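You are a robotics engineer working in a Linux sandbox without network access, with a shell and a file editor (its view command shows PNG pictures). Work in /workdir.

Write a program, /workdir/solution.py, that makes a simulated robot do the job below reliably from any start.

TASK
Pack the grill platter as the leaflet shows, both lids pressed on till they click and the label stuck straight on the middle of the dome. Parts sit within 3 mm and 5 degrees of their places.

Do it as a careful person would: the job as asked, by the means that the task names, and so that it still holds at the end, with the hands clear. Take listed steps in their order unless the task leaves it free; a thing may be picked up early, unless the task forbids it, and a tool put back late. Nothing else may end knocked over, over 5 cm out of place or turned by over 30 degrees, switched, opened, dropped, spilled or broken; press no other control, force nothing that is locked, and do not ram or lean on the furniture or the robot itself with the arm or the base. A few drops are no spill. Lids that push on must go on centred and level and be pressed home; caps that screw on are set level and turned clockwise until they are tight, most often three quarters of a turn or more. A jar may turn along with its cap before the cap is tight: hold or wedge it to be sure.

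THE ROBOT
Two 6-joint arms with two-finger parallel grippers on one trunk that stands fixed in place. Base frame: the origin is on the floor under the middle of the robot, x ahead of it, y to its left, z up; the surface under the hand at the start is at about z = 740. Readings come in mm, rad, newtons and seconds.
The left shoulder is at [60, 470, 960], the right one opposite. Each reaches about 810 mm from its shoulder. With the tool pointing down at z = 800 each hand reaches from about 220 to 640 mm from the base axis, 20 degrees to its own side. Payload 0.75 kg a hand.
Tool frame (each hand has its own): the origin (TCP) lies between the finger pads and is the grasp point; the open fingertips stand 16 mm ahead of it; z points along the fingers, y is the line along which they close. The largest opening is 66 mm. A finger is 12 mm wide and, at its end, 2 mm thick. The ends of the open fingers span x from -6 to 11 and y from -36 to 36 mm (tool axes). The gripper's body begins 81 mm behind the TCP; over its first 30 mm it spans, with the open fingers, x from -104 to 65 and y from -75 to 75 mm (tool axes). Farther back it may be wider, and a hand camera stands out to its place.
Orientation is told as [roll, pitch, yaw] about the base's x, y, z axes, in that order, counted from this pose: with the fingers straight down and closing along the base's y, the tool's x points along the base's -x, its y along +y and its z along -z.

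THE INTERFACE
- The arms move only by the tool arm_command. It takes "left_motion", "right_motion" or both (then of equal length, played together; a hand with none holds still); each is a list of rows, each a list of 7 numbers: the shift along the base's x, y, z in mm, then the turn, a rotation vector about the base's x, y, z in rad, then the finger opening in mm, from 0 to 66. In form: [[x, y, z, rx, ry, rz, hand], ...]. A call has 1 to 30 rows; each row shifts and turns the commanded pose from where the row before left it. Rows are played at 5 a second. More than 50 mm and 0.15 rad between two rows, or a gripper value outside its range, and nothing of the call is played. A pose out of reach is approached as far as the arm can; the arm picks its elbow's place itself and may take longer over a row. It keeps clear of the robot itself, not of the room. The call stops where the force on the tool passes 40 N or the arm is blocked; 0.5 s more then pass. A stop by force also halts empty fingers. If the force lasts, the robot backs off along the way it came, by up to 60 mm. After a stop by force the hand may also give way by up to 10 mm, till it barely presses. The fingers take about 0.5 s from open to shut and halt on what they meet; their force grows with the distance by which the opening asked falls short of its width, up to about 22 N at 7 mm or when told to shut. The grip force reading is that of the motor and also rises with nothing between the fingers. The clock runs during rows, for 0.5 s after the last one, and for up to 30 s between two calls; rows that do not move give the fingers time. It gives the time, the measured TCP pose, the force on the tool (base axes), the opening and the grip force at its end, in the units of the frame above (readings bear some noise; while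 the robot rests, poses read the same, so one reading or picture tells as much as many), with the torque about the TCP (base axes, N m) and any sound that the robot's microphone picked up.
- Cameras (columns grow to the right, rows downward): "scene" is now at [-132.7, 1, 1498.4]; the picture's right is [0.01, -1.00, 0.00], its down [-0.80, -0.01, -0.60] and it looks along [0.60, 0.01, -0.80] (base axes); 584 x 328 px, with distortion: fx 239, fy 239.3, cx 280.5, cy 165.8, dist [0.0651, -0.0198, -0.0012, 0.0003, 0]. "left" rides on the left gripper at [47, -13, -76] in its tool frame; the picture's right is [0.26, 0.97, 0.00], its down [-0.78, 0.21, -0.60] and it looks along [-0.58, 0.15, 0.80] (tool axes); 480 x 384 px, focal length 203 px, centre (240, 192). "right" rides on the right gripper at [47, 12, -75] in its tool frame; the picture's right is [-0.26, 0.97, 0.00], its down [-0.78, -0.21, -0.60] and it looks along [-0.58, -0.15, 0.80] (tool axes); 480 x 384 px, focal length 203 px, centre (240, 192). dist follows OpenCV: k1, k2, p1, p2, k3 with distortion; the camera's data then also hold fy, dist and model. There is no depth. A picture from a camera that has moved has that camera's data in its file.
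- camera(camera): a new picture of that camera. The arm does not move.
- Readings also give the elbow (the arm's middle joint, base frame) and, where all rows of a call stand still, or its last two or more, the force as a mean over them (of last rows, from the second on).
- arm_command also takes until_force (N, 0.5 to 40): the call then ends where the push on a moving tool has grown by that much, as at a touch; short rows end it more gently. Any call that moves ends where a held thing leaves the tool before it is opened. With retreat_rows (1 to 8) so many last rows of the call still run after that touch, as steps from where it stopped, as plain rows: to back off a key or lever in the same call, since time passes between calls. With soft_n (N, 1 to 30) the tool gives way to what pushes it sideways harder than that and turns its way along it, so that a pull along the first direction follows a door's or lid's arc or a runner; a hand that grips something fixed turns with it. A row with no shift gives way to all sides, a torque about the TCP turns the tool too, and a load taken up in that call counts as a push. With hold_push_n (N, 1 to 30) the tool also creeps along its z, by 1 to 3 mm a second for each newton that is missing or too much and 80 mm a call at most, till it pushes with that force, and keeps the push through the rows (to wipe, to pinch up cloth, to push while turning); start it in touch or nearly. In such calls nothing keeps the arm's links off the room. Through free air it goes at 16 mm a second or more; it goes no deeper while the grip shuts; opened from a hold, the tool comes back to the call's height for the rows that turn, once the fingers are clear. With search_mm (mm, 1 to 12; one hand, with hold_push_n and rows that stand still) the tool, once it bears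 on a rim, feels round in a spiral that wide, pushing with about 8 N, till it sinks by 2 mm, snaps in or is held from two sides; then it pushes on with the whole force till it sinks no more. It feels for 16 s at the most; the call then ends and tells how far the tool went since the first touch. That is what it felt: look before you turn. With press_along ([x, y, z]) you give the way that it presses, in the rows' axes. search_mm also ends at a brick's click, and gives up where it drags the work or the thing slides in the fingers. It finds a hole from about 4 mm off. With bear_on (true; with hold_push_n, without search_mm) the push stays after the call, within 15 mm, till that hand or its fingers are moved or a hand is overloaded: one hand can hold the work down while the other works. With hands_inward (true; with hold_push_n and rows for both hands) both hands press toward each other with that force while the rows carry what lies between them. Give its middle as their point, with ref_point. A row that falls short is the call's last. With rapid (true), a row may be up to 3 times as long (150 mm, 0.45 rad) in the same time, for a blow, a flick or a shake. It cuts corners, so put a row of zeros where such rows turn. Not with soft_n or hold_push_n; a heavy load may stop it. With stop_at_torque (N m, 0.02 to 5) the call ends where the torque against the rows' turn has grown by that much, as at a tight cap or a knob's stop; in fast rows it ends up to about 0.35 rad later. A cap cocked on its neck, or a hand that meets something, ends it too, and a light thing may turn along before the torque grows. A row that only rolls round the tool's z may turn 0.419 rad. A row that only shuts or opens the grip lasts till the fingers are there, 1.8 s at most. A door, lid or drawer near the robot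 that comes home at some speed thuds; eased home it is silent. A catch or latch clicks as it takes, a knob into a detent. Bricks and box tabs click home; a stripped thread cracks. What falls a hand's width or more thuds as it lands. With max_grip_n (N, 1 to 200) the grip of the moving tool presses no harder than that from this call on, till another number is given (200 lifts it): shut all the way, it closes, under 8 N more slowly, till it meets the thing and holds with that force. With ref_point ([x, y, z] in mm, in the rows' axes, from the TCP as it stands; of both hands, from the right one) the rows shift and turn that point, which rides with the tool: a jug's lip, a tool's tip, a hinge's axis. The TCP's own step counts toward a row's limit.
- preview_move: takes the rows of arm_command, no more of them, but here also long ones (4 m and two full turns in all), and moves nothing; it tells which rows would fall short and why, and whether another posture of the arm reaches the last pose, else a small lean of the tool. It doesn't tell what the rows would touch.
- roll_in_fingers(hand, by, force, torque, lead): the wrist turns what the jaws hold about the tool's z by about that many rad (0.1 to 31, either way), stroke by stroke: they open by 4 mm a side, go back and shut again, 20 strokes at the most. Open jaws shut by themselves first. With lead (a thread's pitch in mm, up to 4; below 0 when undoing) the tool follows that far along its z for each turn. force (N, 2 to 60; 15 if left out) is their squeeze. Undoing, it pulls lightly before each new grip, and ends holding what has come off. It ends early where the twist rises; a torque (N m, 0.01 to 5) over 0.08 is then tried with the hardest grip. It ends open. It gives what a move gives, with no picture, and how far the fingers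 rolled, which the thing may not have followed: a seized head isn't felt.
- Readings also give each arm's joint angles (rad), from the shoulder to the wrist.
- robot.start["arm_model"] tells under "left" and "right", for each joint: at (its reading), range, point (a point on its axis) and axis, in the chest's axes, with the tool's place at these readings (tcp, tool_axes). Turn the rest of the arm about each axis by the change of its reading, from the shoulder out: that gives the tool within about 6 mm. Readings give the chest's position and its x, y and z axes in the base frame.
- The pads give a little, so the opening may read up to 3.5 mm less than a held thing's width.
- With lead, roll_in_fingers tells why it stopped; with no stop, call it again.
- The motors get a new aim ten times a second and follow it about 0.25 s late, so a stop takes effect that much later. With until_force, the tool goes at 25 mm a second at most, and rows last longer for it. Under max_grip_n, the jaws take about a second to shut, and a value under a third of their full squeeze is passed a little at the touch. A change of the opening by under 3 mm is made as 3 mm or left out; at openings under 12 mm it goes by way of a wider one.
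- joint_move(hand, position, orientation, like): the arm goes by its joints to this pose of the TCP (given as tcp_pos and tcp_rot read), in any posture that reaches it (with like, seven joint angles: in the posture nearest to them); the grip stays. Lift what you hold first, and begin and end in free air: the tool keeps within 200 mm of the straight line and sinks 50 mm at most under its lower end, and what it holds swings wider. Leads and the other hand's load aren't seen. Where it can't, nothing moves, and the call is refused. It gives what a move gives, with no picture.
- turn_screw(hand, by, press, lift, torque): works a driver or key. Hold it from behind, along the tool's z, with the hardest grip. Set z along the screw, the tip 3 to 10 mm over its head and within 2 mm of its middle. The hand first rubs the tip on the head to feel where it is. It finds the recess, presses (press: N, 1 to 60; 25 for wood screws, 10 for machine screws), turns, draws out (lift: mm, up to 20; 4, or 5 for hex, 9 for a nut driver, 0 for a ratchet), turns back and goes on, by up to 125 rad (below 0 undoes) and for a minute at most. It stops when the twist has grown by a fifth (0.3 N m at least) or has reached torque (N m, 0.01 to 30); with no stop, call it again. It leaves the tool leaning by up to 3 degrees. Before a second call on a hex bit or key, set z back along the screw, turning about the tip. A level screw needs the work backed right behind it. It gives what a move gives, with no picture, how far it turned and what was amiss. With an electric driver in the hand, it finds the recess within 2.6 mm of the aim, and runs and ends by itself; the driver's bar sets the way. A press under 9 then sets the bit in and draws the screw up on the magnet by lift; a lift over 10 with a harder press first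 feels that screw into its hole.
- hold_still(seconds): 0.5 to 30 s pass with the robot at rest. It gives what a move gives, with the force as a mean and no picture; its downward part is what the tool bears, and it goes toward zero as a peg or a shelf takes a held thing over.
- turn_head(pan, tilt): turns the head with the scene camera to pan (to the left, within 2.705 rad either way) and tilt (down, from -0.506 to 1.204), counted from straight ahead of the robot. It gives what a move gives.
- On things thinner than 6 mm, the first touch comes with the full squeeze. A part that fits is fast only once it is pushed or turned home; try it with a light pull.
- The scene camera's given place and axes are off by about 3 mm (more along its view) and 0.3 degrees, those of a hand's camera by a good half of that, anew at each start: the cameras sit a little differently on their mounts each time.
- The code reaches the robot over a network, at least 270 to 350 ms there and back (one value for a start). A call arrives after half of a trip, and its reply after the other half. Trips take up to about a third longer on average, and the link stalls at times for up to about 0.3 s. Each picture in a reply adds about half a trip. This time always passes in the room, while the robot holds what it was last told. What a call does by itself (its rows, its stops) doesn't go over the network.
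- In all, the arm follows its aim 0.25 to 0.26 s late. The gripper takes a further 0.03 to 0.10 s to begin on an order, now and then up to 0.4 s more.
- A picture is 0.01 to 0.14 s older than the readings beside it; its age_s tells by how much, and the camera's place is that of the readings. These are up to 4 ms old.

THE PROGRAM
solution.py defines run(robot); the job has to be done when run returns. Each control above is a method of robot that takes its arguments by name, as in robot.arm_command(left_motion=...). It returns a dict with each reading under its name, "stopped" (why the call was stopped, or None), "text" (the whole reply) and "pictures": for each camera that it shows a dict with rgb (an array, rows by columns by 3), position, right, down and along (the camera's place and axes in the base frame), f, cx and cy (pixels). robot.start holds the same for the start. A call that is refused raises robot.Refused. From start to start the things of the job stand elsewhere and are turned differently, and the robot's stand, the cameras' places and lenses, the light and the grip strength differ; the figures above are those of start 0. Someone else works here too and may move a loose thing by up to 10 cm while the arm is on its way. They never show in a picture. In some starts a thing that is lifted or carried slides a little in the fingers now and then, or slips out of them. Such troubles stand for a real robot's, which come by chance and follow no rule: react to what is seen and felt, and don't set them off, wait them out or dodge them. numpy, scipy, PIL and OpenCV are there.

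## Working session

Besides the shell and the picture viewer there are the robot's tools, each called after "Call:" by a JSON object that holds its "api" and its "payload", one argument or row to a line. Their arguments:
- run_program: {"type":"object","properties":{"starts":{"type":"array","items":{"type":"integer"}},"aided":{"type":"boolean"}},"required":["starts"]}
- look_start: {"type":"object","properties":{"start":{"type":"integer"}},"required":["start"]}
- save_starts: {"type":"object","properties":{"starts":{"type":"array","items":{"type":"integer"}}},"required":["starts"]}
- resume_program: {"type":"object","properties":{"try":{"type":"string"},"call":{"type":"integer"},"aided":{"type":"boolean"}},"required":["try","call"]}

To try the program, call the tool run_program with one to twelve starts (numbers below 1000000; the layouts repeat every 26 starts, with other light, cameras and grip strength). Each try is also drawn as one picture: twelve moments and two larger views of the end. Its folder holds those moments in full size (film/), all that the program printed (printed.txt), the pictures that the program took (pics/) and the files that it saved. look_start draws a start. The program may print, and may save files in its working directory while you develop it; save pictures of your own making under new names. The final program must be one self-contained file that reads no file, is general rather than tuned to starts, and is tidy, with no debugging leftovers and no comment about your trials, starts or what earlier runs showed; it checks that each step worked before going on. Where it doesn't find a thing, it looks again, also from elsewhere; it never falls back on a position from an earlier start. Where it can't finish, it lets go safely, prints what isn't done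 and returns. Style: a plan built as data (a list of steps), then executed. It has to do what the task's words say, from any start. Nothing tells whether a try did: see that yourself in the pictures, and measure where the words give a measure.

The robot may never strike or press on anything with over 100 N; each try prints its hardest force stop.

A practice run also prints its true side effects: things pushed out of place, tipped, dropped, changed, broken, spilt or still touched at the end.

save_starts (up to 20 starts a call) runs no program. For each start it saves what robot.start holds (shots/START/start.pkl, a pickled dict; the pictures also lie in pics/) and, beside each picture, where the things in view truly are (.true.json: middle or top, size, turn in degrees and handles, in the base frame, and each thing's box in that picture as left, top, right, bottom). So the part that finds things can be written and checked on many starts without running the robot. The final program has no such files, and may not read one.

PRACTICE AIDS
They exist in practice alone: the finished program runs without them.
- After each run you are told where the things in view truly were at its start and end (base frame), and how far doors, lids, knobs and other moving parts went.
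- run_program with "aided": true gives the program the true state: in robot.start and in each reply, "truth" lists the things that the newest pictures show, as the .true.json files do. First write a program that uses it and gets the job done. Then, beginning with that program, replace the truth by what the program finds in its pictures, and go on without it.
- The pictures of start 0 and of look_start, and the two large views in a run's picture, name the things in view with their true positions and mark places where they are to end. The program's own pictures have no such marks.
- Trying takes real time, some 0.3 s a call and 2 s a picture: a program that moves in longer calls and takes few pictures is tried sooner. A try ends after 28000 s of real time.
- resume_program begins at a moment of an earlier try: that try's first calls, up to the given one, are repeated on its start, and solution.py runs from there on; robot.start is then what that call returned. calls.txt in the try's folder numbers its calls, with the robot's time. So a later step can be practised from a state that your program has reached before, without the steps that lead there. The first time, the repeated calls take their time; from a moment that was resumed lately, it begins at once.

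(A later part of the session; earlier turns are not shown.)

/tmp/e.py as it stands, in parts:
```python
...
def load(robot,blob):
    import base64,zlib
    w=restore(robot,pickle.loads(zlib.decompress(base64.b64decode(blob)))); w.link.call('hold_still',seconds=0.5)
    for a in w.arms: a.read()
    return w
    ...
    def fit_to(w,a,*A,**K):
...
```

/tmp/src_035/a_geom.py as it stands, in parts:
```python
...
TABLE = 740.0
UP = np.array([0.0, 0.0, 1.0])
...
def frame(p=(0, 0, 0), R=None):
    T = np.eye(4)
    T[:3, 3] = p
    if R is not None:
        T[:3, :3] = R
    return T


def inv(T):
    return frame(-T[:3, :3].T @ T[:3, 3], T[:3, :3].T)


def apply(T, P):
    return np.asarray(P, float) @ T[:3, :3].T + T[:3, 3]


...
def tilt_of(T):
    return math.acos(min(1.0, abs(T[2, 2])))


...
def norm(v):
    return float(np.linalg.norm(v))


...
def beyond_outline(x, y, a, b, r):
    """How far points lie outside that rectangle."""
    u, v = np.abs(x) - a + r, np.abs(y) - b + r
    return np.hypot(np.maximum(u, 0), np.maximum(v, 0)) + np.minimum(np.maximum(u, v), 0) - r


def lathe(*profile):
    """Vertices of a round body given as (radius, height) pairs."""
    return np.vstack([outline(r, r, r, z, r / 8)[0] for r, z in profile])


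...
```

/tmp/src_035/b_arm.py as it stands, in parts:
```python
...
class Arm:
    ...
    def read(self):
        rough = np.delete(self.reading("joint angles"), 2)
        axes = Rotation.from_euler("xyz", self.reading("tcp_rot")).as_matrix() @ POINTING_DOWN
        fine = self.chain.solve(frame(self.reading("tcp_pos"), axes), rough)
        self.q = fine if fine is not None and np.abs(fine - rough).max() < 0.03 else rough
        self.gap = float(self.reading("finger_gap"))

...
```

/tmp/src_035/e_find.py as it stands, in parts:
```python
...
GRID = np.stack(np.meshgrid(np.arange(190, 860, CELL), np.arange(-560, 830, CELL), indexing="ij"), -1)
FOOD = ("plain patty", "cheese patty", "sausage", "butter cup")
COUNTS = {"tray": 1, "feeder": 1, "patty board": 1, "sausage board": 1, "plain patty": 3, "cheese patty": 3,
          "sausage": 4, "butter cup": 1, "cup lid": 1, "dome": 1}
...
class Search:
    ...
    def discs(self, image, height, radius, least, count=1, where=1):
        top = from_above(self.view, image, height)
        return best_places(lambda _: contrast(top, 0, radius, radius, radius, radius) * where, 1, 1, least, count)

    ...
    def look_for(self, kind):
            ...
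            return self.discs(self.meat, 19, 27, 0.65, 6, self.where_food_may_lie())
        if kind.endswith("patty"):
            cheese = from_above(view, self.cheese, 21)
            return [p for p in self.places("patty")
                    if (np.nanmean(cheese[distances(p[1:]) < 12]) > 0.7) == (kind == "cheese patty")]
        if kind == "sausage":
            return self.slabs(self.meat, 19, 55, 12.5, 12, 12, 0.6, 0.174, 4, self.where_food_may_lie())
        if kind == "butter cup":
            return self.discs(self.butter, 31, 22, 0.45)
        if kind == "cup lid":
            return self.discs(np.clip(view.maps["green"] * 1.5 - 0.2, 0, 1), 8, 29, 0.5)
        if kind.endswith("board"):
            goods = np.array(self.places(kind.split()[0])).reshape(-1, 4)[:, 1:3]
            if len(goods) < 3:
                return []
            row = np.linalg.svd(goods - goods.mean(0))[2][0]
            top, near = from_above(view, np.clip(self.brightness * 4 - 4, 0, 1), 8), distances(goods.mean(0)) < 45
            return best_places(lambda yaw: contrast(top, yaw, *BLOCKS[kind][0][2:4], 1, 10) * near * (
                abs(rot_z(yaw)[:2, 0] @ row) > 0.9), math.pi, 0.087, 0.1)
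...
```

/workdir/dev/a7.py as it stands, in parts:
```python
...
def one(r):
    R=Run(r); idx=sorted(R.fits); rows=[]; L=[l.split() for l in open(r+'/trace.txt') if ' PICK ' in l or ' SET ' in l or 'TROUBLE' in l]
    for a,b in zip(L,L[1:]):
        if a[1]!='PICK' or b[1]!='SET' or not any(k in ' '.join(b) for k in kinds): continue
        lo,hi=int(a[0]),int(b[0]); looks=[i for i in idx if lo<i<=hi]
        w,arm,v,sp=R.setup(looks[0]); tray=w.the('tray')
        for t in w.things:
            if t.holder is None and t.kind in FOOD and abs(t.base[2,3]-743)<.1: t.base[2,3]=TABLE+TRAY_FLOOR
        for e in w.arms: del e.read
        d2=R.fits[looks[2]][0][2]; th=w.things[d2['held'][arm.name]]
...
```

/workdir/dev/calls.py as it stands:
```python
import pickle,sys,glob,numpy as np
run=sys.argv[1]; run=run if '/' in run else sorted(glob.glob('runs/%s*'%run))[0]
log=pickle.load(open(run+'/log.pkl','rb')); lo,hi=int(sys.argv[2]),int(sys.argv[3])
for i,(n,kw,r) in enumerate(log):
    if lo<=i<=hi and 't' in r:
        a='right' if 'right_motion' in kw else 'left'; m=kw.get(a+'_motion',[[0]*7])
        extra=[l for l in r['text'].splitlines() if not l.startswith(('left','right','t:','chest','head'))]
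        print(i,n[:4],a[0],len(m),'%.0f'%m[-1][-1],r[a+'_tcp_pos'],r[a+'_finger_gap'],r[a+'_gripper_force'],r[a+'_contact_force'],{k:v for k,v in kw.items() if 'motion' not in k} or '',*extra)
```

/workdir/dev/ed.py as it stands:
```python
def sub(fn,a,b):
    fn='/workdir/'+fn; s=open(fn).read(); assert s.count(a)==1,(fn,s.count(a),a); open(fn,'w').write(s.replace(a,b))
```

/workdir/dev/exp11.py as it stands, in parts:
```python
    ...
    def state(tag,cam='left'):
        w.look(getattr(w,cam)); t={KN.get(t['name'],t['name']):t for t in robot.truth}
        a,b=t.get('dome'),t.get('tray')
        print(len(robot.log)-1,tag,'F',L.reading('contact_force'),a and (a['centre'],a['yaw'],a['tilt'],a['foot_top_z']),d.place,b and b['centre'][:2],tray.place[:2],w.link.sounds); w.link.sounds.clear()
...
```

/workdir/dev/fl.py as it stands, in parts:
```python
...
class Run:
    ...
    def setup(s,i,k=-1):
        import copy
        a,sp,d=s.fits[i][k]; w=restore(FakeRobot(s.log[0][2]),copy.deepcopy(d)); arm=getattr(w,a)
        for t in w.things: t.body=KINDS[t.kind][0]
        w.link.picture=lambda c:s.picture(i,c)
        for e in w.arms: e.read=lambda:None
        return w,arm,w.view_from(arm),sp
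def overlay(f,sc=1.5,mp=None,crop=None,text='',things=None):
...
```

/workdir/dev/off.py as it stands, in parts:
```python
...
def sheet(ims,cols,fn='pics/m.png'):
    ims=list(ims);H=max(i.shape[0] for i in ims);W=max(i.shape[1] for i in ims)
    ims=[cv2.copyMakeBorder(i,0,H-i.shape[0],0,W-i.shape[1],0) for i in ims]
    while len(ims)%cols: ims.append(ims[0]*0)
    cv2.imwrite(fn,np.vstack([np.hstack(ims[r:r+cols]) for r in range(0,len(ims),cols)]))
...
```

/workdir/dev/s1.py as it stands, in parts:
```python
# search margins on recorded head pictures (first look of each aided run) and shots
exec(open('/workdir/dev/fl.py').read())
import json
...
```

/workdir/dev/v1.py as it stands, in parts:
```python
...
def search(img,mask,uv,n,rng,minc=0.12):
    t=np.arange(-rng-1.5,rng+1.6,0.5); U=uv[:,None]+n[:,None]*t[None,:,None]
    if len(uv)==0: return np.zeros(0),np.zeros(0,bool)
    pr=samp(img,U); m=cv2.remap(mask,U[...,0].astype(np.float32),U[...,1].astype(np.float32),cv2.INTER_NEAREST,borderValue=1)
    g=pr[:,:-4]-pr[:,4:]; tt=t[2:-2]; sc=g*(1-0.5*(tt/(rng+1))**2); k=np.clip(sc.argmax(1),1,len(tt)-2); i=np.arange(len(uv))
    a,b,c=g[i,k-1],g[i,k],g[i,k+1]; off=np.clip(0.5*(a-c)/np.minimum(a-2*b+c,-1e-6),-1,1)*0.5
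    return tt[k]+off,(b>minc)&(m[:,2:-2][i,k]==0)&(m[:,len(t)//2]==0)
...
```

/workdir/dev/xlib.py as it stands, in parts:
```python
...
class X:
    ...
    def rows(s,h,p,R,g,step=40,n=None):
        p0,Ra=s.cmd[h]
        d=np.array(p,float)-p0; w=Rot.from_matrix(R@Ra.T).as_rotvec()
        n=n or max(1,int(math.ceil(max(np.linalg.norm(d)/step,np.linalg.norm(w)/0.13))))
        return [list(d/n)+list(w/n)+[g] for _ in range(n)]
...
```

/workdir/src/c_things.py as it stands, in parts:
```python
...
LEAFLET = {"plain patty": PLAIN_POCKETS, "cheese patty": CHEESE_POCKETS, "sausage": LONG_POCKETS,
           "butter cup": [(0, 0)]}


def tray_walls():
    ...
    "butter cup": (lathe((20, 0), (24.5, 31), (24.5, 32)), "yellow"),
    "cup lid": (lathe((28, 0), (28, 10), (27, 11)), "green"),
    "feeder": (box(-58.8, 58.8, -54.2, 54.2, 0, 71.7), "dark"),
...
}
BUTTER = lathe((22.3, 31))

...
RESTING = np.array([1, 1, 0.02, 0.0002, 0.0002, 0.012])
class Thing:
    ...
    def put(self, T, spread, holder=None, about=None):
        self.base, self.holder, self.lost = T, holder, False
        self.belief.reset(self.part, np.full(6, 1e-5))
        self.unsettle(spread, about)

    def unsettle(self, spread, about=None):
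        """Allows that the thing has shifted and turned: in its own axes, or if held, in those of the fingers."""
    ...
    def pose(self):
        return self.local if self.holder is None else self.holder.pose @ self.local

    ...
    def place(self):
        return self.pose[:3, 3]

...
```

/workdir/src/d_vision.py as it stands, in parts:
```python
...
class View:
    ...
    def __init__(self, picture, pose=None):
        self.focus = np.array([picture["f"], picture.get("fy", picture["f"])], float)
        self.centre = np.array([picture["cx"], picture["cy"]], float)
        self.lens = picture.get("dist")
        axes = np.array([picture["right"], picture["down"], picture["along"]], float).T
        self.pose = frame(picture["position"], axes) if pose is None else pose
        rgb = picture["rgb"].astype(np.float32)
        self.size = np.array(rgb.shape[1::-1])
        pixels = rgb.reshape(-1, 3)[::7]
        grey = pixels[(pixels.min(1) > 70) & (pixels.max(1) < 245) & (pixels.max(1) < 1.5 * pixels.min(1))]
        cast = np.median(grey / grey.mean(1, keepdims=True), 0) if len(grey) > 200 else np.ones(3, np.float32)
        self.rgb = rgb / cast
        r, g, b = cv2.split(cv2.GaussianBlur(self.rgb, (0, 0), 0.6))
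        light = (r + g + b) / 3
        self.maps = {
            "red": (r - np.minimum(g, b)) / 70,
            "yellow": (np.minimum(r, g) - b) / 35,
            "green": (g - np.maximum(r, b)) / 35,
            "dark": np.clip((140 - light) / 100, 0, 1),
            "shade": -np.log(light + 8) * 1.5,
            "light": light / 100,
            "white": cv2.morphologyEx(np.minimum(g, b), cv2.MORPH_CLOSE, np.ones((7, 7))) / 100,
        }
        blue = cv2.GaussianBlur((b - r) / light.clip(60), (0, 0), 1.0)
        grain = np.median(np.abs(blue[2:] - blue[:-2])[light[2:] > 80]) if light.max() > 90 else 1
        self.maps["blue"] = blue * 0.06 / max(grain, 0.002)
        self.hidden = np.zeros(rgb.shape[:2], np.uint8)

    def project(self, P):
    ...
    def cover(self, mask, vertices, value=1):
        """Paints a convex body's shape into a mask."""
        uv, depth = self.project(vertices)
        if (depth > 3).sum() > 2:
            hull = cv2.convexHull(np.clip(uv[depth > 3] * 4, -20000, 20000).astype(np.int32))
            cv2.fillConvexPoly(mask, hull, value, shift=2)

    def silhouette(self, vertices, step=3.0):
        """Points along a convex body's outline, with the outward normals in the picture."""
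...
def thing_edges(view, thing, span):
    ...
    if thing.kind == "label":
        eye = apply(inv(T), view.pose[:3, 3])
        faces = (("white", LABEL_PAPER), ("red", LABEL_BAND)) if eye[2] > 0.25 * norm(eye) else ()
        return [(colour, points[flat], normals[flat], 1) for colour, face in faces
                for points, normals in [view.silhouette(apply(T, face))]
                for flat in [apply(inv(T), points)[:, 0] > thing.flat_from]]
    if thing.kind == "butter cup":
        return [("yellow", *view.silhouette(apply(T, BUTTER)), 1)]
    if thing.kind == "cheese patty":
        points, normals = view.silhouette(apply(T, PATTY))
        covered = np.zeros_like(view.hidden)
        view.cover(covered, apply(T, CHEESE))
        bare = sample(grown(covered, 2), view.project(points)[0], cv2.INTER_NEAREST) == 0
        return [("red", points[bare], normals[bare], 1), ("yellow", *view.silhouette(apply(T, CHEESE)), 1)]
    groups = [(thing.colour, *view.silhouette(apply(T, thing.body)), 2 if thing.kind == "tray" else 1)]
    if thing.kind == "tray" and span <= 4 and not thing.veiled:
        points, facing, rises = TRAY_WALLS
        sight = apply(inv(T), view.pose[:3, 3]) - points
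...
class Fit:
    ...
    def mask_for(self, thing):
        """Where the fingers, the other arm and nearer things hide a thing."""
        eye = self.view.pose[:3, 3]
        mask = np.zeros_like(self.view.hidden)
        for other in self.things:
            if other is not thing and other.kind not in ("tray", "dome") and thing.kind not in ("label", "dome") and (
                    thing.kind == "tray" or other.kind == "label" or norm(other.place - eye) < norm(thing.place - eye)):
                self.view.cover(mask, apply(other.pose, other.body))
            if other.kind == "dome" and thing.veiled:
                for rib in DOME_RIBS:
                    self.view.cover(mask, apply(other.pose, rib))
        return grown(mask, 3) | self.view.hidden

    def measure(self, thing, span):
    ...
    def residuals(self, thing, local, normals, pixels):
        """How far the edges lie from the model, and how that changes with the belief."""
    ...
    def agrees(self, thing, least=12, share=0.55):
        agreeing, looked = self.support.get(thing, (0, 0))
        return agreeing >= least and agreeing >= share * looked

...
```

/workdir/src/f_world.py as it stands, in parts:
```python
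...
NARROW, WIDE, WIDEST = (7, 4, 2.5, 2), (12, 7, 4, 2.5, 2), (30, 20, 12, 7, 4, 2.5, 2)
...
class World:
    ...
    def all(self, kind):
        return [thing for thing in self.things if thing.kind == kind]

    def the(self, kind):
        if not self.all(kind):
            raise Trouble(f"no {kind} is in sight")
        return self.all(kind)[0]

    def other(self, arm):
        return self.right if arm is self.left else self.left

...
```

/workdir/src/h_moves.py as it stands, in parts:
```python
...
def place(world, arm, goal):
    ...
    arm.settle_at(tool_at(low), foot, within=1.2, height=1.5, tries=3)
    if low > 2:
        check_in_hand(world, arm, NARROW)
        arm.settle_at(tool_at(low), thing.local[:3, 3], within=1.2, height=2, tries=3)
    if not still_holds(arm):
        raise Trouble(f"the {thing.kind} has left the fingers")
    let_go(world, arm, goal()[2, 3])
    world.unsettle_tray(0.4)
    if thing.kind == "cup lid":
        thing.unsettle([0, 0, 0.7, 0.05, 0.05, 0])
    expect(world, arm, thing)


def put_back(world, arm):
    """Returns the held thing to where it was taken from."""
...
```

View /workdir/pics/m.png

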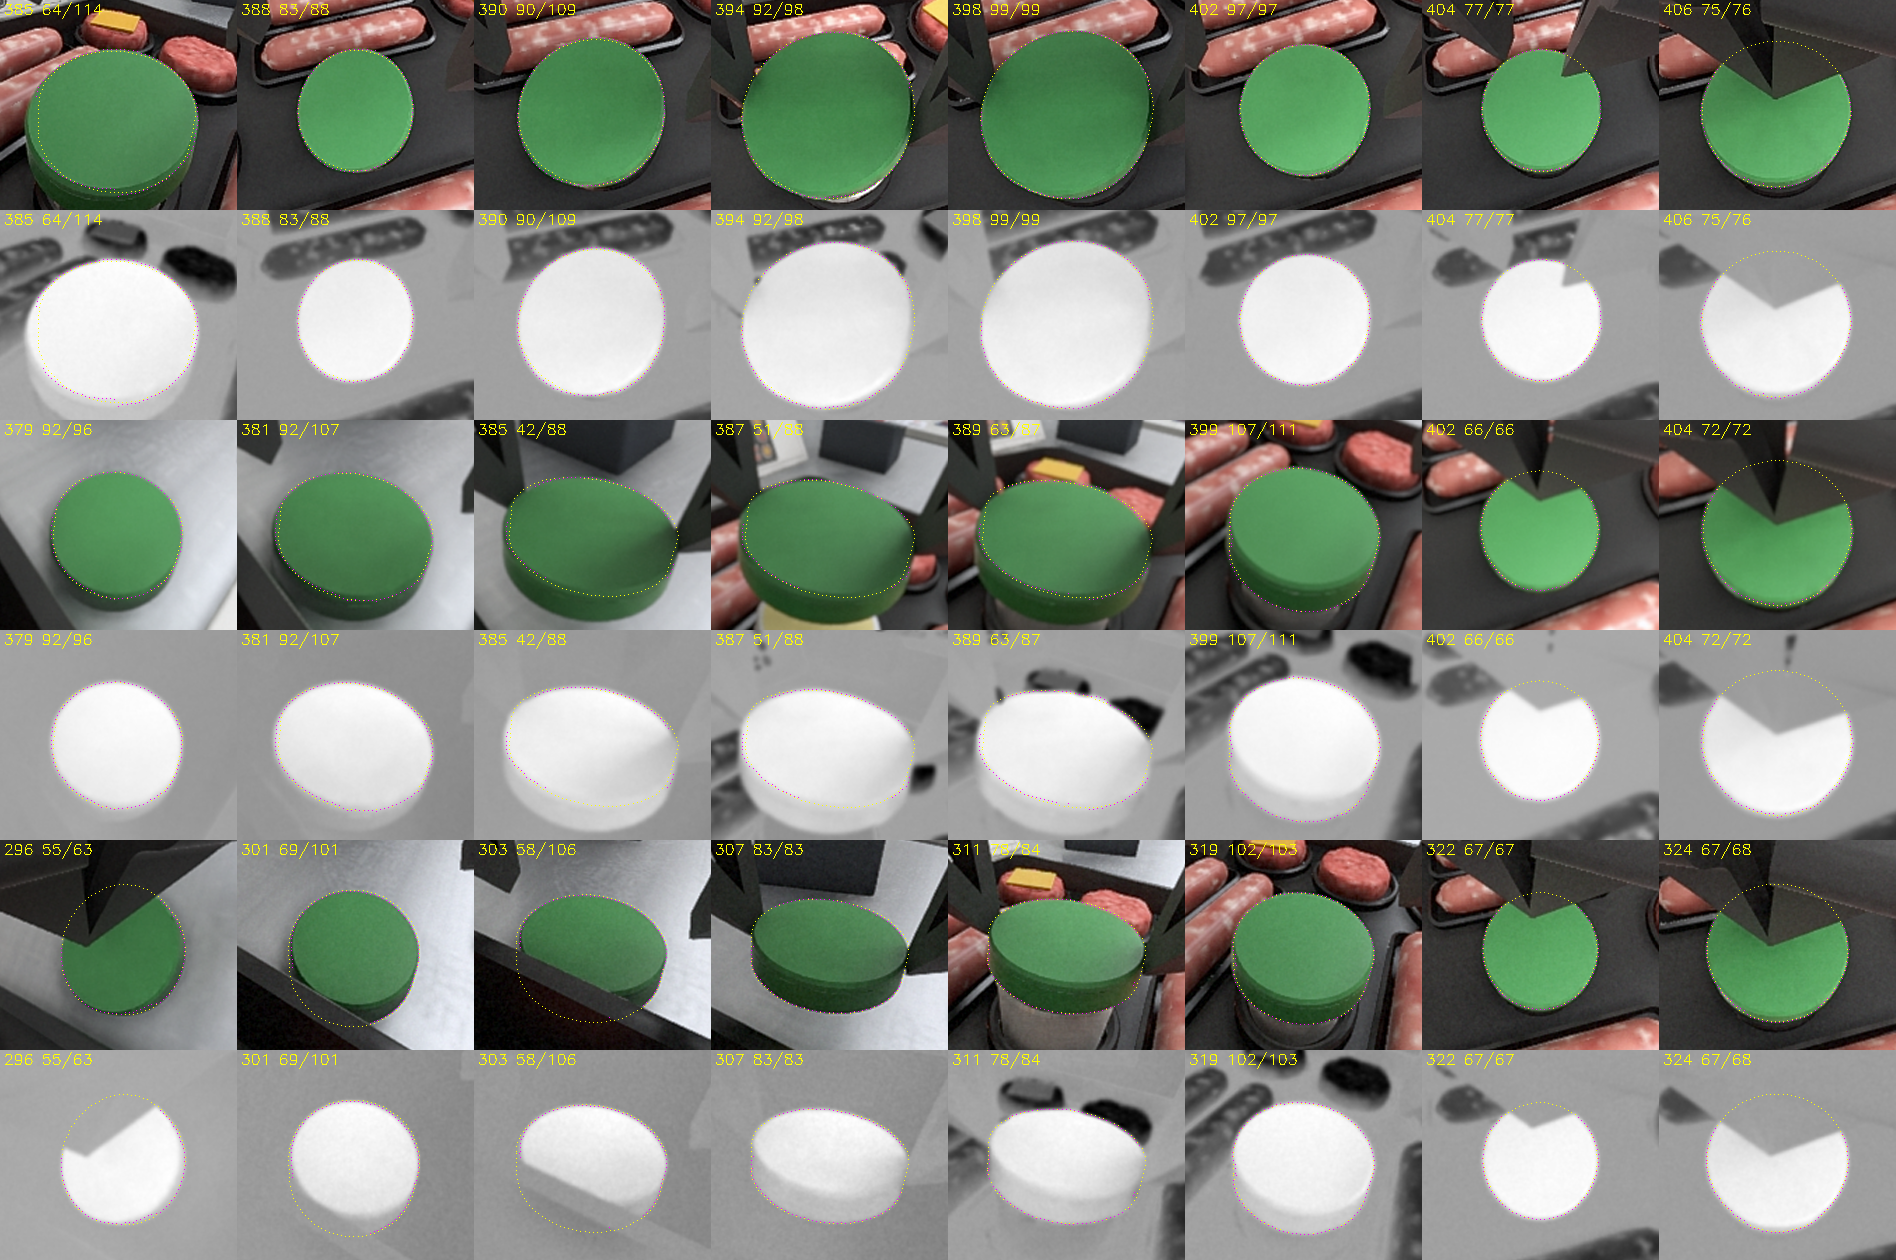

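```bash
cd /workdir && python3 - <<'E'
exec(open('dev/ed.py').read())
sub('src/d_vision.py','''            "green": (g - np.maximum(r, b)) / 35,
''','''            "green": (g - np.maximum(r, b)) / 35,
            "greenish": np.clip((g - np.maximum(r, b)) / (g + 15) * 4, 0, 1),
''')
sub('src/d_vision.py','''    if thing.kind == "cheese patty":
''','''    if thing.kind == "cup lid":
        points, normals = view.silhouette(apply(T, thing.body))
        wall = apply(inv(T), points)[:, 2] < 8
        return [("green", *view.silhouette(apply(T, LID_TOP)), 1), ("greenish", points[wall], normals[wall], 0.5)]
    if thing.kind == "cheese patty":
''')
sub('src/c_things.py','BUTTER = lathe((22.3, 31))','BUTTER, LID_TOP = lathe((22.3, 31)), lathe((27.6, 10.7))')
sub('src/d_vision.py','''            if other.kind == "dome" and thing.veiled:
''','''            if other.kind == "tray" and thing.kind in FOOD + ("cup lid",) and thing.holder is None:
                x, y, _ = apply(inv(other.pose), np.linspace(thing.place, eye, 20)).T
                outside = beyond_outline(x, y, 160, 120, 20) > 0
                if outside[0] and not outside.all():
                    self.view.cover(mask, apply(other.pose, other.body))
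            if other.kind == "dome" and thing.veiled:
''')
sub('src/e_find.py','''FOOD = ("plain patty", "cheese patty", "sausage", "butter cup")
''','')
sub('src/c_things.py','''           "butter cup": [(0, 0)]}
''','''           "butter cup": [(0, 0)]}
FOOD = tuple(LEAFLET)
''')
sub('src/e_find.py','return self.discs(self.butter, 31, 22, 0.45)','return self.discs(self.butter, 31, 22, 0.4, 1, WITHIN_REACH)')
sub('src/e_find.py','8, 29, 0.5)','8, 29, 0.4, 1, WITHIN_REACH)')
sub('src/e_find.py','''COUNTS = {''','''WITHIN_REACH = GRID[..., 0] < 760
COUNTS = {''')
E
cat > dev/l1.py <<'E'
exec(open('/workdir/dev/fl.py').read())
import re
from multiprocessing import Pool
cv2.setNumThreads(1)
def one(r):
    R=Run(r); tr=open(R.dir+'/trace.txt').read(); ims=[]; rows=[]
    a=[int(x) for x in re.findall(r'(\d+) STEP 12',tr)][0]; b=int(re.search(r'(\d+) STEP 13',tr)[1])
    idx=[i for i in sorted(R.fits) if a<=i<=b]
    idx=[idx[k] for k in np.linspace(0,len(idx)-1,8).round().astype(int)]
    for i in idx:
        w,arm,v,sp=R.setup(i,-1); lid=w.the('cup lid'); b4=lid.place
        lid.unsettle([3,3,3,.05,.05,.05])
        f=w.fit_to(arm,v,WIDE); uv=v.project(lid.place[None]+5*UP)[0][0]; c=(v.size-uv).round().astype(int)
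        res=[]
        for local,n,px,sh,lump in f.measure(lid,3)[0]:
            rr,J,zoom=f.residuals(lid,local,n,px); res.append('%.1f'%np.median(rr/zoom))
        im=overlay(f,1.4,None,(max(0,c[0]-85),int(np.clip(c[1]-75,0,384-150)),170,150),'%d %d/%d %s'%(i,*f.support.get(lid,(0,0)),' '.join(res)),[lid])
        cv2.putText(im,'%.0f %.0f %.0f t%.0f'%(*(lid.place-b4),np.degrees(tilt_of(lid.pose))),(3,30),0,.5,(0,255,255)); ims.append(im)
    return ims
sheet(sum(Pool(2).map(one,sys.argv[1:]),[]),8)
E
export OMP_NUM_THREADS=1 OPENBLAS_NUM_THREADS=1; python3 dev/l1.py 037_start9 037_start10 037_start12 037_start14 037_start15 035_start6
```

```text
multiprocessing.pool.RemoteTraceback: 
"""
Traceback (most recent call last):
  File "/workdir/dev/l1.py", line 17, in one
    im=overlay(f,1.4,None,(max(0,c[0]-85),int(np.clip(c[1]-75,0,384-150)),170,150),'%d %d/%d %s'%(i,*f.support.get(lid,(0,0)),' '.join(res)),[lid])
  File "<string>", line 38, in overlay
cv2.error: OpenCV(4.12.0) :-1: error: (-5:Bad argument) in function 'putText'
> Overload resolution failed:
>  - Layout of the output array img is incompatible with cv::Mat
>  - Expected Ptr<cv::UMat> for argument 'img'

"""

The above exception was the direct cause of the following exception:

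Traceback (most recent call last):
  File "/workdir/dev/l1.py", line 20, in <module>
    sheet(sum(Pool(2).map(one,sys.argv[1:]),[]),8)
              ~~~~~~~~~~~^^^^^^^^^^^^^^^^^^
cv2.error: OpenCV(4.12.0) :-1: error: (-5:Bad argument) in function 'putText'
> Overload resolution failed:
>  - Layout of the output array img is incompatible with cv::Mat
>  - Expected Ptr<cv::UMat> for argument 'img'
```

View /workdir/pics/m.png

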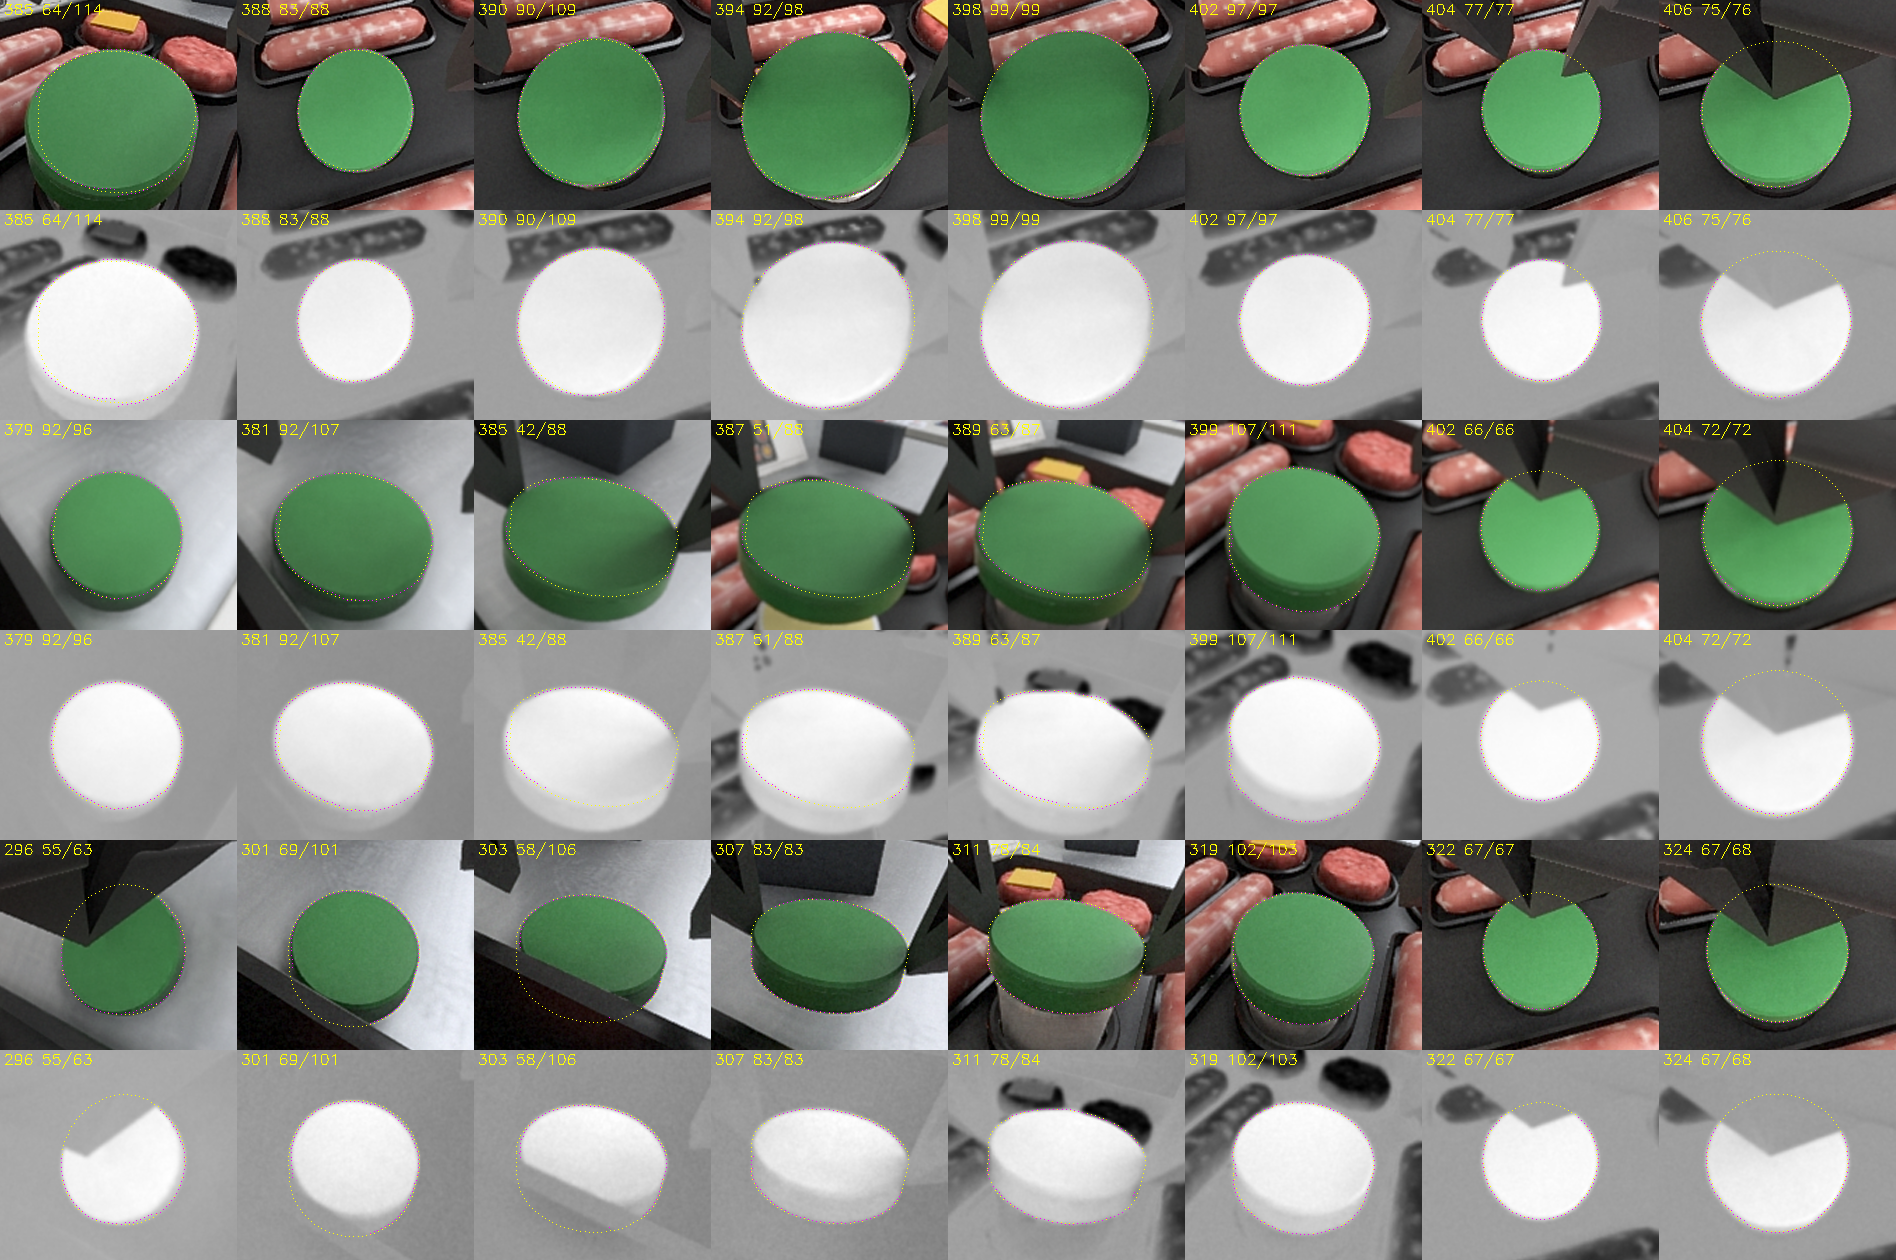

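```bash
cd /workdir && sed -i 's/(max(0,c\[0\]-85),/(int(np.clip(c[0]-85,0,310)),/' dev/l1.py; export OMP_NUM_THREADS=1 OPENBLAS_NUM_THREADS=1; python3 dev/l1.py 037_start9 037_start10 037_start12 037_start14 037_start15 035_start6 && echo ok
```

```text
ok
```

View /workdir/pics/m.png

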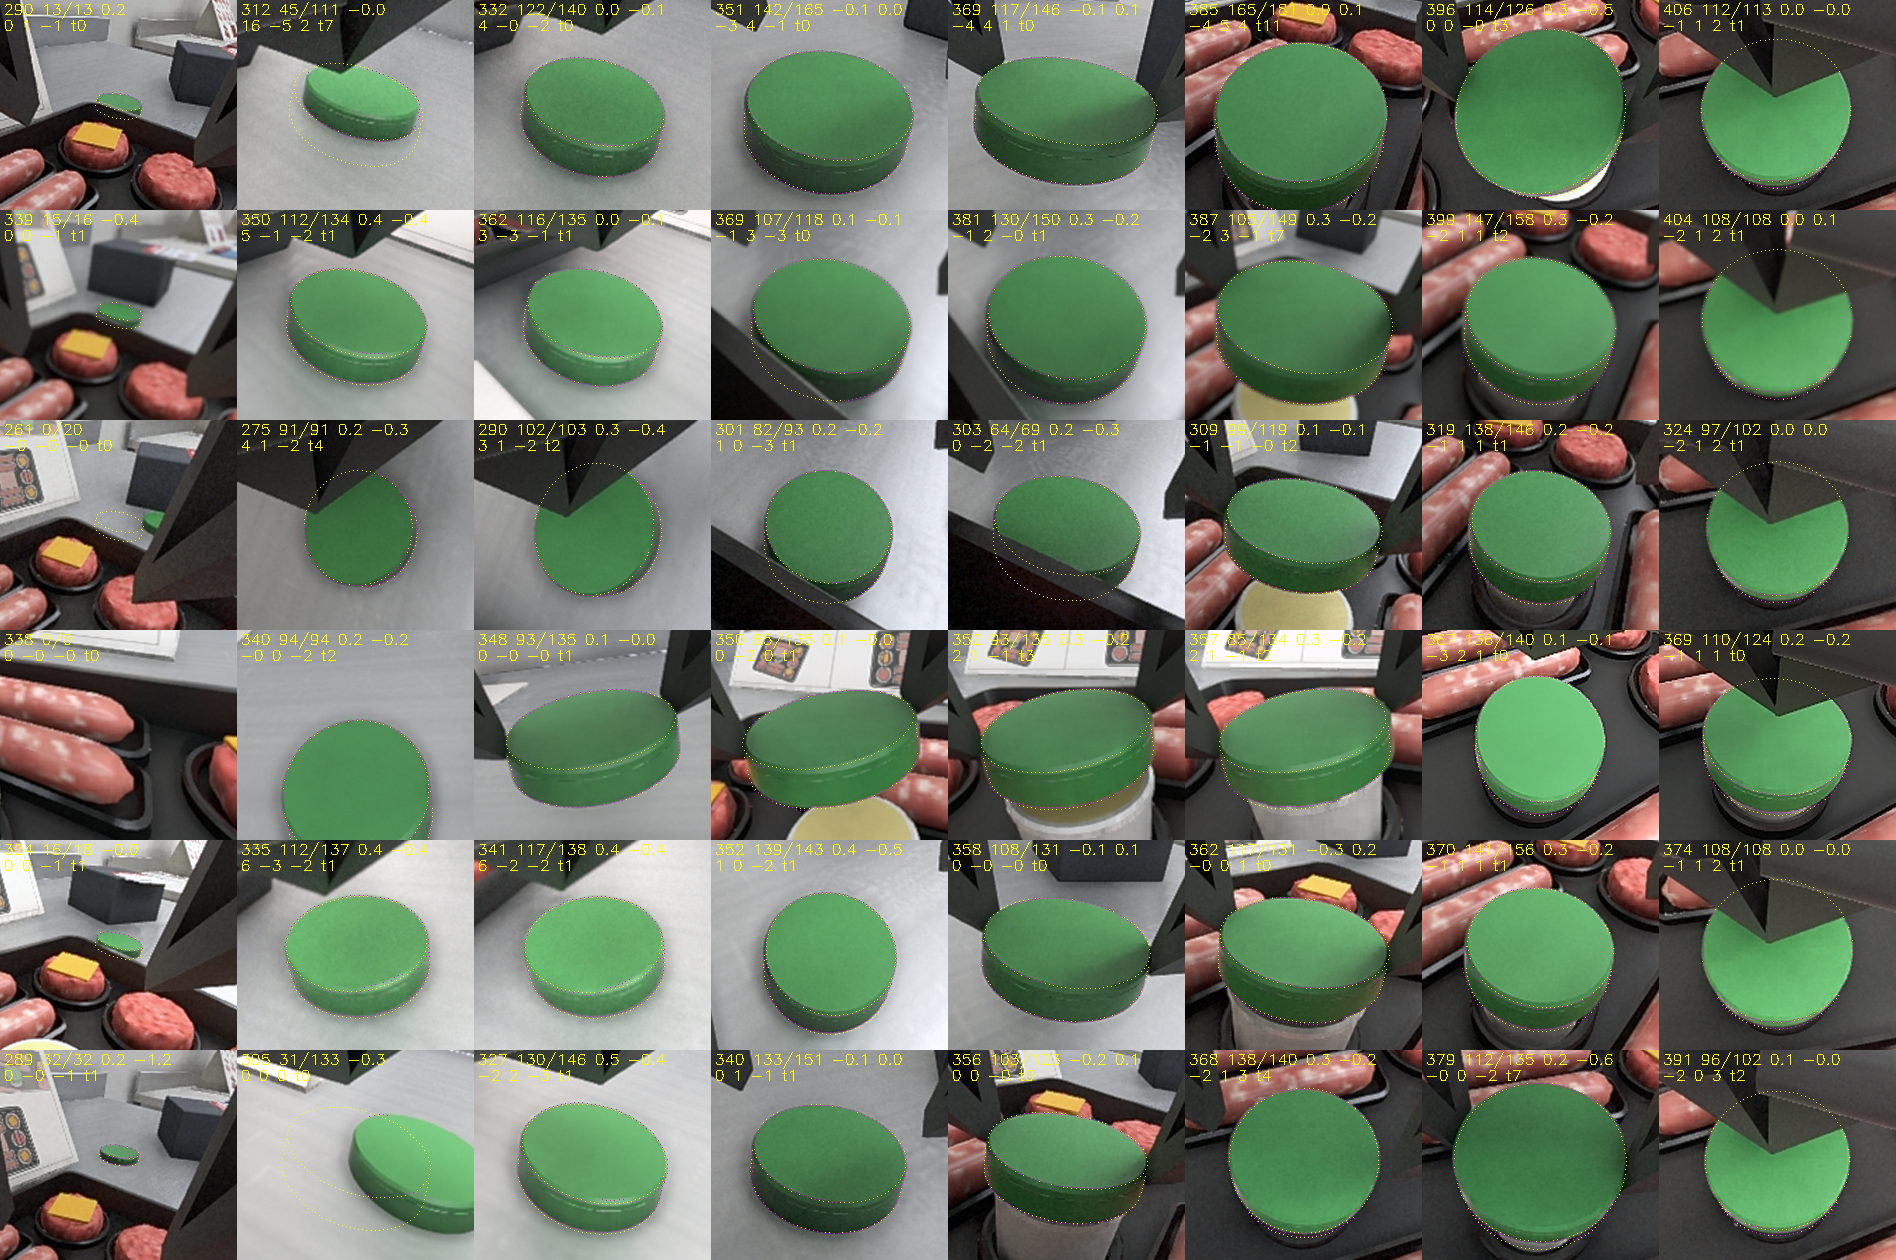

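```bash
cd /workdir && cat > dev/l2.py <<'E'
exec(open('/workdir/dev/fl.py').read())
import re
from multiprocessing import Pool
cv2.setNumThreads(1)
def one(r):
    R=Run(r); tr=open(R.dir+'/trace.txt').read(); rows=[]
    m=re.findall(r'(\d+) STEP 13',tr)
    if not m: return rows
    for i in [i for i in sorted(R.fits) if i<=int(m[0])]:
        w,arm,v,sp=R.setup(i,-1); lid=w.the('cup lid')
        if lid.holder or lid.place[2]>745 or norm(lid.place-v.pose[:3,3])>200 or lid.lost: continue
        lid.put(frame([*lid.place[:2],TABLE]),RESTING*[5,5,1,1,1,1])
        f=w.fit_to(arm,v,WIDE)
        if not f.agrees(lid,60,.7): continue
        g=f.measure(lid,3)[0]; res=[]
        for local,n,px,sh,lump in g:
            rr,J,zoom=f.residuals(lid,local,n,px); res.append(np.median(rr/zoom))
        rows.append((int(r.split('start')[1]),i,arm is w.left,norm(lid.place-v.pose[:3,3]),res[0],res[1] if len(res)>1 else np.nan))
    return rows
S=np.array(sum(Pool(2).map(one,glob.glob('runs/03[57]*')),[]))
for s in np.unique(S[:,0]):
    for l in (0,1):
        m=(S[:,0]==s)&(S[:,2]==l)
        if m.any(): print(s,l,m.sum(),'%.0f %.2f %.2f'%tuple(np.nanmedian(S[m,3:],0)))
print(np.nanmedian(S[:,4:],0).round(2).tolist())
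E
export OMP_NUM_THREADS=1 OPENBLAS_NUM_THREADS=1; python3 dev/l2.py 2>&1 | grep -v -i warn
```

```text
1.0 0 4 137 -0.28 -0.42
1.0 1 3 143 0.09 -0.47
2.0 0 4 132 -0.44 -0.27
2.0 1 5 165 -0.10 -0.17
4.0 0 2 124 -0.00 -0.27
6.0 0 5 125 -0.08 -0.35
6.0 1 2 129 -0.42 -0.23
9.0 0 5 131 -0.11 -0.50
9.0 1 4 125 -0.30 -0.16
10.0 0 4 130 -0.44 -0.27
10.0 1 5 146 -0.43 -0.86
12.0 0 4 134 0.08 -0.88
12.0 1 2 135 -0.54 -0.69
14.0 0 2 128 0.37 -0.40
15.0 0 4 131 -0.12 -0.32
15.0 1 4 165 -0.19 -0.40
[-0.22, -0.4]
```

```bash
cd /workdir && python3 - <<'E'
exec(open('dev/ed.py').read())
sub('src/c_things.py','lathe((27.6, 10.7))','lathe((27.4, 10.7))')
sub('src/c_things.py','lathe((28, 0), (28, 10), (27, 11))','lathe((27.6, 0), (27.7, 10), (27, 11))')
E
python3 - <<'E'
import pickle,glob,numpy as np,re
np.set_printoptions(precision=1,suppress=True,linewidth=200)
for r in sorted(glob.glob('/workdir/runs/03[57]*')):
    fs=sorted(glob.glob(r+'/state[01]*.pkl')); out=r[-9:]
    for f in (fs[1],fs[min(3,len(fs)-1)],fs[min(11,len(fs)-1)]):
        d=pickle.load(open(f,'rb')); out+=' | '+' '.join(str((d['arms'][a]['learnt'][:3,1]*1000).round(1)) for a in('left','right'))
    E=[(np.array(m[0].split(),float),np.array(m[1].split(),float)) for m in re.findall(r'ease \[([^\]]*)\] -> \[([^\]]*)\]',open(r+'/trace.txt').read().replace('-',' -').replace(' ->','->'))]
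    a=np.array([np.linalg.norm(e[1]) for e in E]); print(out,len(a),np.percentile(a,[50,90,98]))
E
python3 dev/calls.py 037_start13 20 25 | cut -c1-150; python3 - <<'E'
import pickle,numpy as np
np.set_printoptions(precision=4,suppress=True,linewidth=200)
log=pickle.load(open('/workdir/runs/037_start13/log.pkl','rb'))
for i in range(19,25):
    n,kw,r=log[i]; print(i,n,np.array(r['left_joint angles']),np.array(kw.get('left_motion',[[0]*7]))[:,:3].round(1).tolist())
E
```

```text
35_start1 | [ 1.4 -3.6 -2.4] [ 3.6 -1.3 -3.6] | [-1.1  3.  -2.2] [ 3.6 -1.3 -3.6] | [0.2 2.3 3.9] [ 7.2  2.9 -0.1] 116 [1.4 2.5 3.5]
35_start2 | [ 2.4 -1.5 -3.7] [ 2.4 -1.9 -4.7] | [-0.   4.9 -1.6] [ 2.4 -1.9 -4.7] | [-0.7  4.3  1.8] [2.5 3.5 2.2] 104 [1.4 2.8 3.9]
35_start3 | [-0.1 -0.8 -1.3] [ 2.8 -4.7 -7.2] | [-1.   4.2  0.6] [ 2.8 -4.7 -7.2] | [-0.   4.9  0.9] [ 2.8  0.3 -1.9] 77 [1.5 3.5 4.8]
35_start4 | [-3.1 -1.8 -0.1] [ 0.1 -2.1 -1.2] | [-0.9  3.  -1.2] [-0.4  0.   1.5] | [-1.   5.  -0.7] [-1.9  2.7  2.5] 166 [1.5 3.1 5. ]
35_start5 | [-2.9  1.   0.7] [ 1.5  0.7 -1. ] | [-2.3  4.9  1.6] [ 1.5  0.7 -1. ] | [-2.5  4.6 -5.1] [0.8 4.3 2.5] 54 [1.5 3.5 4.3]
35_start6 | [ 1.4 -4.2 -5.2] [ 3.3  0.1 -0.8] | [-0.4  4.6 -1.6] [ 3.3  0.1 -0.8] | [-0.1  4.7  0.6] [ 6.5  2.2 -0.4] 126 [1.5 3.6 4.6]
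7_start10 | [ 1.  -2.1 -0.6] [ 3.8 -0.3 -1.4] | [-0.8  5.3  0.9] [ 3.8 -0.3 -1.4] | [-2.   5.1  1.9] [-5.6  0.2  2.5] 106 [1.4 3.6 5. ]
7_start12 | [-2.2 -2.5 -2.9] [ 2.4 -1.6 -1.9] | [-2.2  2.7 -1.2] [ 2.4 -1.6 -1.9] | [-1.5  1.6  1.2] [2.5 1.  0.9] 106 [1.3 3.  3.9]
7_start13 | [-1.1  2.1  0.7] [-1.9 -3.1 -4.9] | [1.3 4.8 4.6] [-0.6  1.1 -4.6] | [1.3 4.8 4.6] [-0.6  1.1 -4.6] 37 [1.7 4.5 8.2]
7_start14 | [ 1.8 -1.8 -1.1] [ 3.7 -0.4 -3.3] | [-2.3  3.7 -0.7] [-0.5  4.1 -1.9] | [-1.5  3.8  1.7] [ 0.1  4.3 -2.5] 112 [1.5 3.1 4.8]
7_start15 | [ 0.8 -2.4 -2.6] [0.4 0.5 2.5] | [-0.1  2.7 -2.7] [0.4 0.5 2.5] | [-2.1  2.7  0.5] [-0.1  3.3 -0.1] 100 [1.6 3.1 4.7]
7_start16 | [ 2.4 -0.5 -2. ] [ 5.3 -0.1 -1. ] | [-2.1  3.9  0.8] [ 5.3 -0.1 -1. ] | [-2.7  4.5  0.3] [1.6 3.3 1.2] 63 [1.3 3.4 5.6]
37_start7 | [-0.7 -1.  -1.2] [ 4.5 -1.6 -4. ] | [-0.3  4.9  2.8] [ 4.5 -1.6 -4. ] | [-2.   5.1 -0.3] [3.3 2.6 0.6] 60 [1.2 2.1 3.1]
37_start9 | [ 4.3 -2.1 -2.1] [-1.5 -1.4  2.5] | [-0.5  3.6 -0.3] [-1.5 -1.4  2.5] | [-1.8  2.8  0. ] [-3.4  2.   2. ] 121 [1.3 3.1 4.1]
21 arm_ l 7 66 [352.9, -113.0, 771.6] 66.1 0.0 [4.2, -7.2, -1.6] 
22 arm_ l 7 66 [355.2, -117.1, 782.0] 66.1 0.0 [-0.6, -0.6, 0.6] 
23 arm_ l 7 66 [354.9, -115.8, 780.4] 66.1 0.1 [-0.4, 1.7, 1.3] 
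24 arm_ l 7 66 [355.2, -115.5, 780.2] 66.1 0.0 [-4.3, 8.2, 0.7] 
25 arm_ l 1 66 [355.2, -115.7, 780.5] 66.1 0.1 [-3.8, 7.8, 1.3] 
19 arm_command [ 1.115  0.969  0.     0.956 -0.061  0.749  0.159] [[-1.1, 3.1, -15.1], [-1.0, 1.3, -14.6], [0.2, -0.4, -11.5], [0.2, -0.4, -11.5], [2.0, 0.6, -11.6], [0.0, 0.0, 0.0], [0.0, 0.0, 0.0], [0.0, 0.0, 0.0], [0.0, 0.0, 0.0], [0.9, -5.7, 18.9]]Traceback (most recent call last):
  File "<stdin>", line 5, in <module>
KeyError: 'left_joint angles'
```

```bash
cd /workdir && python3 - <<'E'
import pickle,numpy as np
np.set_printoptions(precision=4,suppress=True,linewidth=200)
log=pickle.load(open('/workdir/runs/037_start13/log.pkl','rb'))
for i in range(19,25):
    n,kw,r=log[i]
    if 'left_joint angles' in r: print(i,n,np.array(r['left_joint angles']),[x for x in np.array(kw.get('left_motion',[[0]*7]))[:,:3].round(1).tolist() if any(x)])
E
python3 dev/pic.py 037_start13 2 1.2 20 26; grep -h -A1 ease runs/03[57]*/trace.txt | grep ease | python3 -c "
import sys,re,numpy as np
E=[]
for l in sys.stdin:
    m=re.findall(r'\[([^\]]*)\]',l); a,b=[np.array(x.replace('-',' -').split(),float) for x in m[:2]]; E.append(np.r_[a,b])
E=np.array(E); z=E[:,2]
for lo,hi in ((-40,-15),(-15,-6),(-6,-3),(-3,-1.2),(-.01,.01),(1.2,3),(3,6),(6,40)):
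    m=(z>=lo)&(z<hi); print(lo,hi,m.sum(),'z after: mean %.1f sd %.1f'%(E[m,5].mean(),E[m,5].std()),np.percentile(E[m,5],[2,98]).round(1),'xy %.1f %.1f'%tuple(np.percentile(np.hypot(E[m,3],E[m,4]),[50,95])))
"
```

```text
19 arm_command [ 1.115  0.969  0.     0.956 -0.061  0.749  0.159] [[-1.1, 3.1, -15.1], [-1.0, 1.3, -14.6], [0.2, -0.4, -11.5], [0.2, -0.4, -11.5], [2.0, 0.6, -11.6], [0.9, -5.7, 18.9]]
21 arm_command [ 1.117  1.019  0.     0.949 -0.061  0.712  0.166] [[-1.2, 1.5, -11.6], [-1.1, 0.7, -28.5], [1.7, -2.4, 14.5]]
22 arm_command [ 1.119  1.019  0.     0.915 -0.066  0.742  0.171] [[1.4, -2.0, 3.9], [0.9, -1.5, 2.7], [-1.8, 2.4, -4.9]]
23 arm_command [ 1.119  1.019  0.     0.918 -0.072  0.744  0.168] [[-0.7, 2.3, -3.5], [-0.5, 0.9, -1.9], [0.9, -2.9, 4.3]]
24 arm_command [ 1.119  1.019  0.     0.918 -0.075  0.744  0.169] [[-0.9, 2.6, -4.0], [-0.5, 1.1, -2.1], [1.1, -3.3, 5.0]]
-40 -15 199 z after: mean 0.1 sd 1.4 [-3.4  2.4] xy 1.4 4.3
-15 -6 228 z after: mean -0.7 sd 1.7 [-5.2  2.4] xy 0.9 2.3
-6 -3 132 z after: mean -0.7 sd 1.4 [-3.4  1.6] xy 1.0 2.7
-3 -1.2 148 z after: mean -0.9 sd 1.3 [-3.1  1.7] xy 1.2 2.6
-0.01 0.01 532 z after: mean -0.1 sd 0.9 [-2.3  1.9] xy 1.0 2.5
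1.2 3 77 z after: mean -0.1 sd 1.4 [-2.8  1.8] xy 1.1 2.4
3 6 18 z after: mean 0.2 sd 1.7 [-3.5  2.1] xy 1.4 2.5<string>:8: RuntimeWarning: Mean of empty slice.
numpy/_core/_methods.py:144: RuntimeWarning: invalid value encountered in scalar divide
  ret = ret.dtype.type(ret / rcount)
numpy/_core/_methods.py:222: RuntimeWarning: Degrees of freedom <= 0 for slice
  ret = _var(a, axis=axis, dtype=dtype, out=out, ddof=ddof,
numpy/_core/_methods.py:180: RuntimeWarning: invalid value encountered in divide
  arrmean = um.true_divide(arrmean, div, out=arrmean,
numpy/_core/_methods.py:214: RuntimeWarning: invalid value encountered in scalar divide
  ret = ret.dtype.type(ret / rcount)
Traceback (most recent call last):
  File "<string>", line 8, in <module>
    m=(z>=lo)&(z<hi); print(lo,hi,m.sum(),'z after: mean %.1f sd %.1f'%(E[m,5].mean(),E[m,5].std()),np.percentile(E[m,5],[2,98]).round(1),'xy %.1f %.1f'%tuple(np.percentile(np.hypot(E[m,3],E[m,4]),[50,95])))
                                                                                                    ~~~~~~~~~~~~~^^^^^^^^^^^^^^^
IndexError: index -1 is out of bounds for axis 0 with size 0
```

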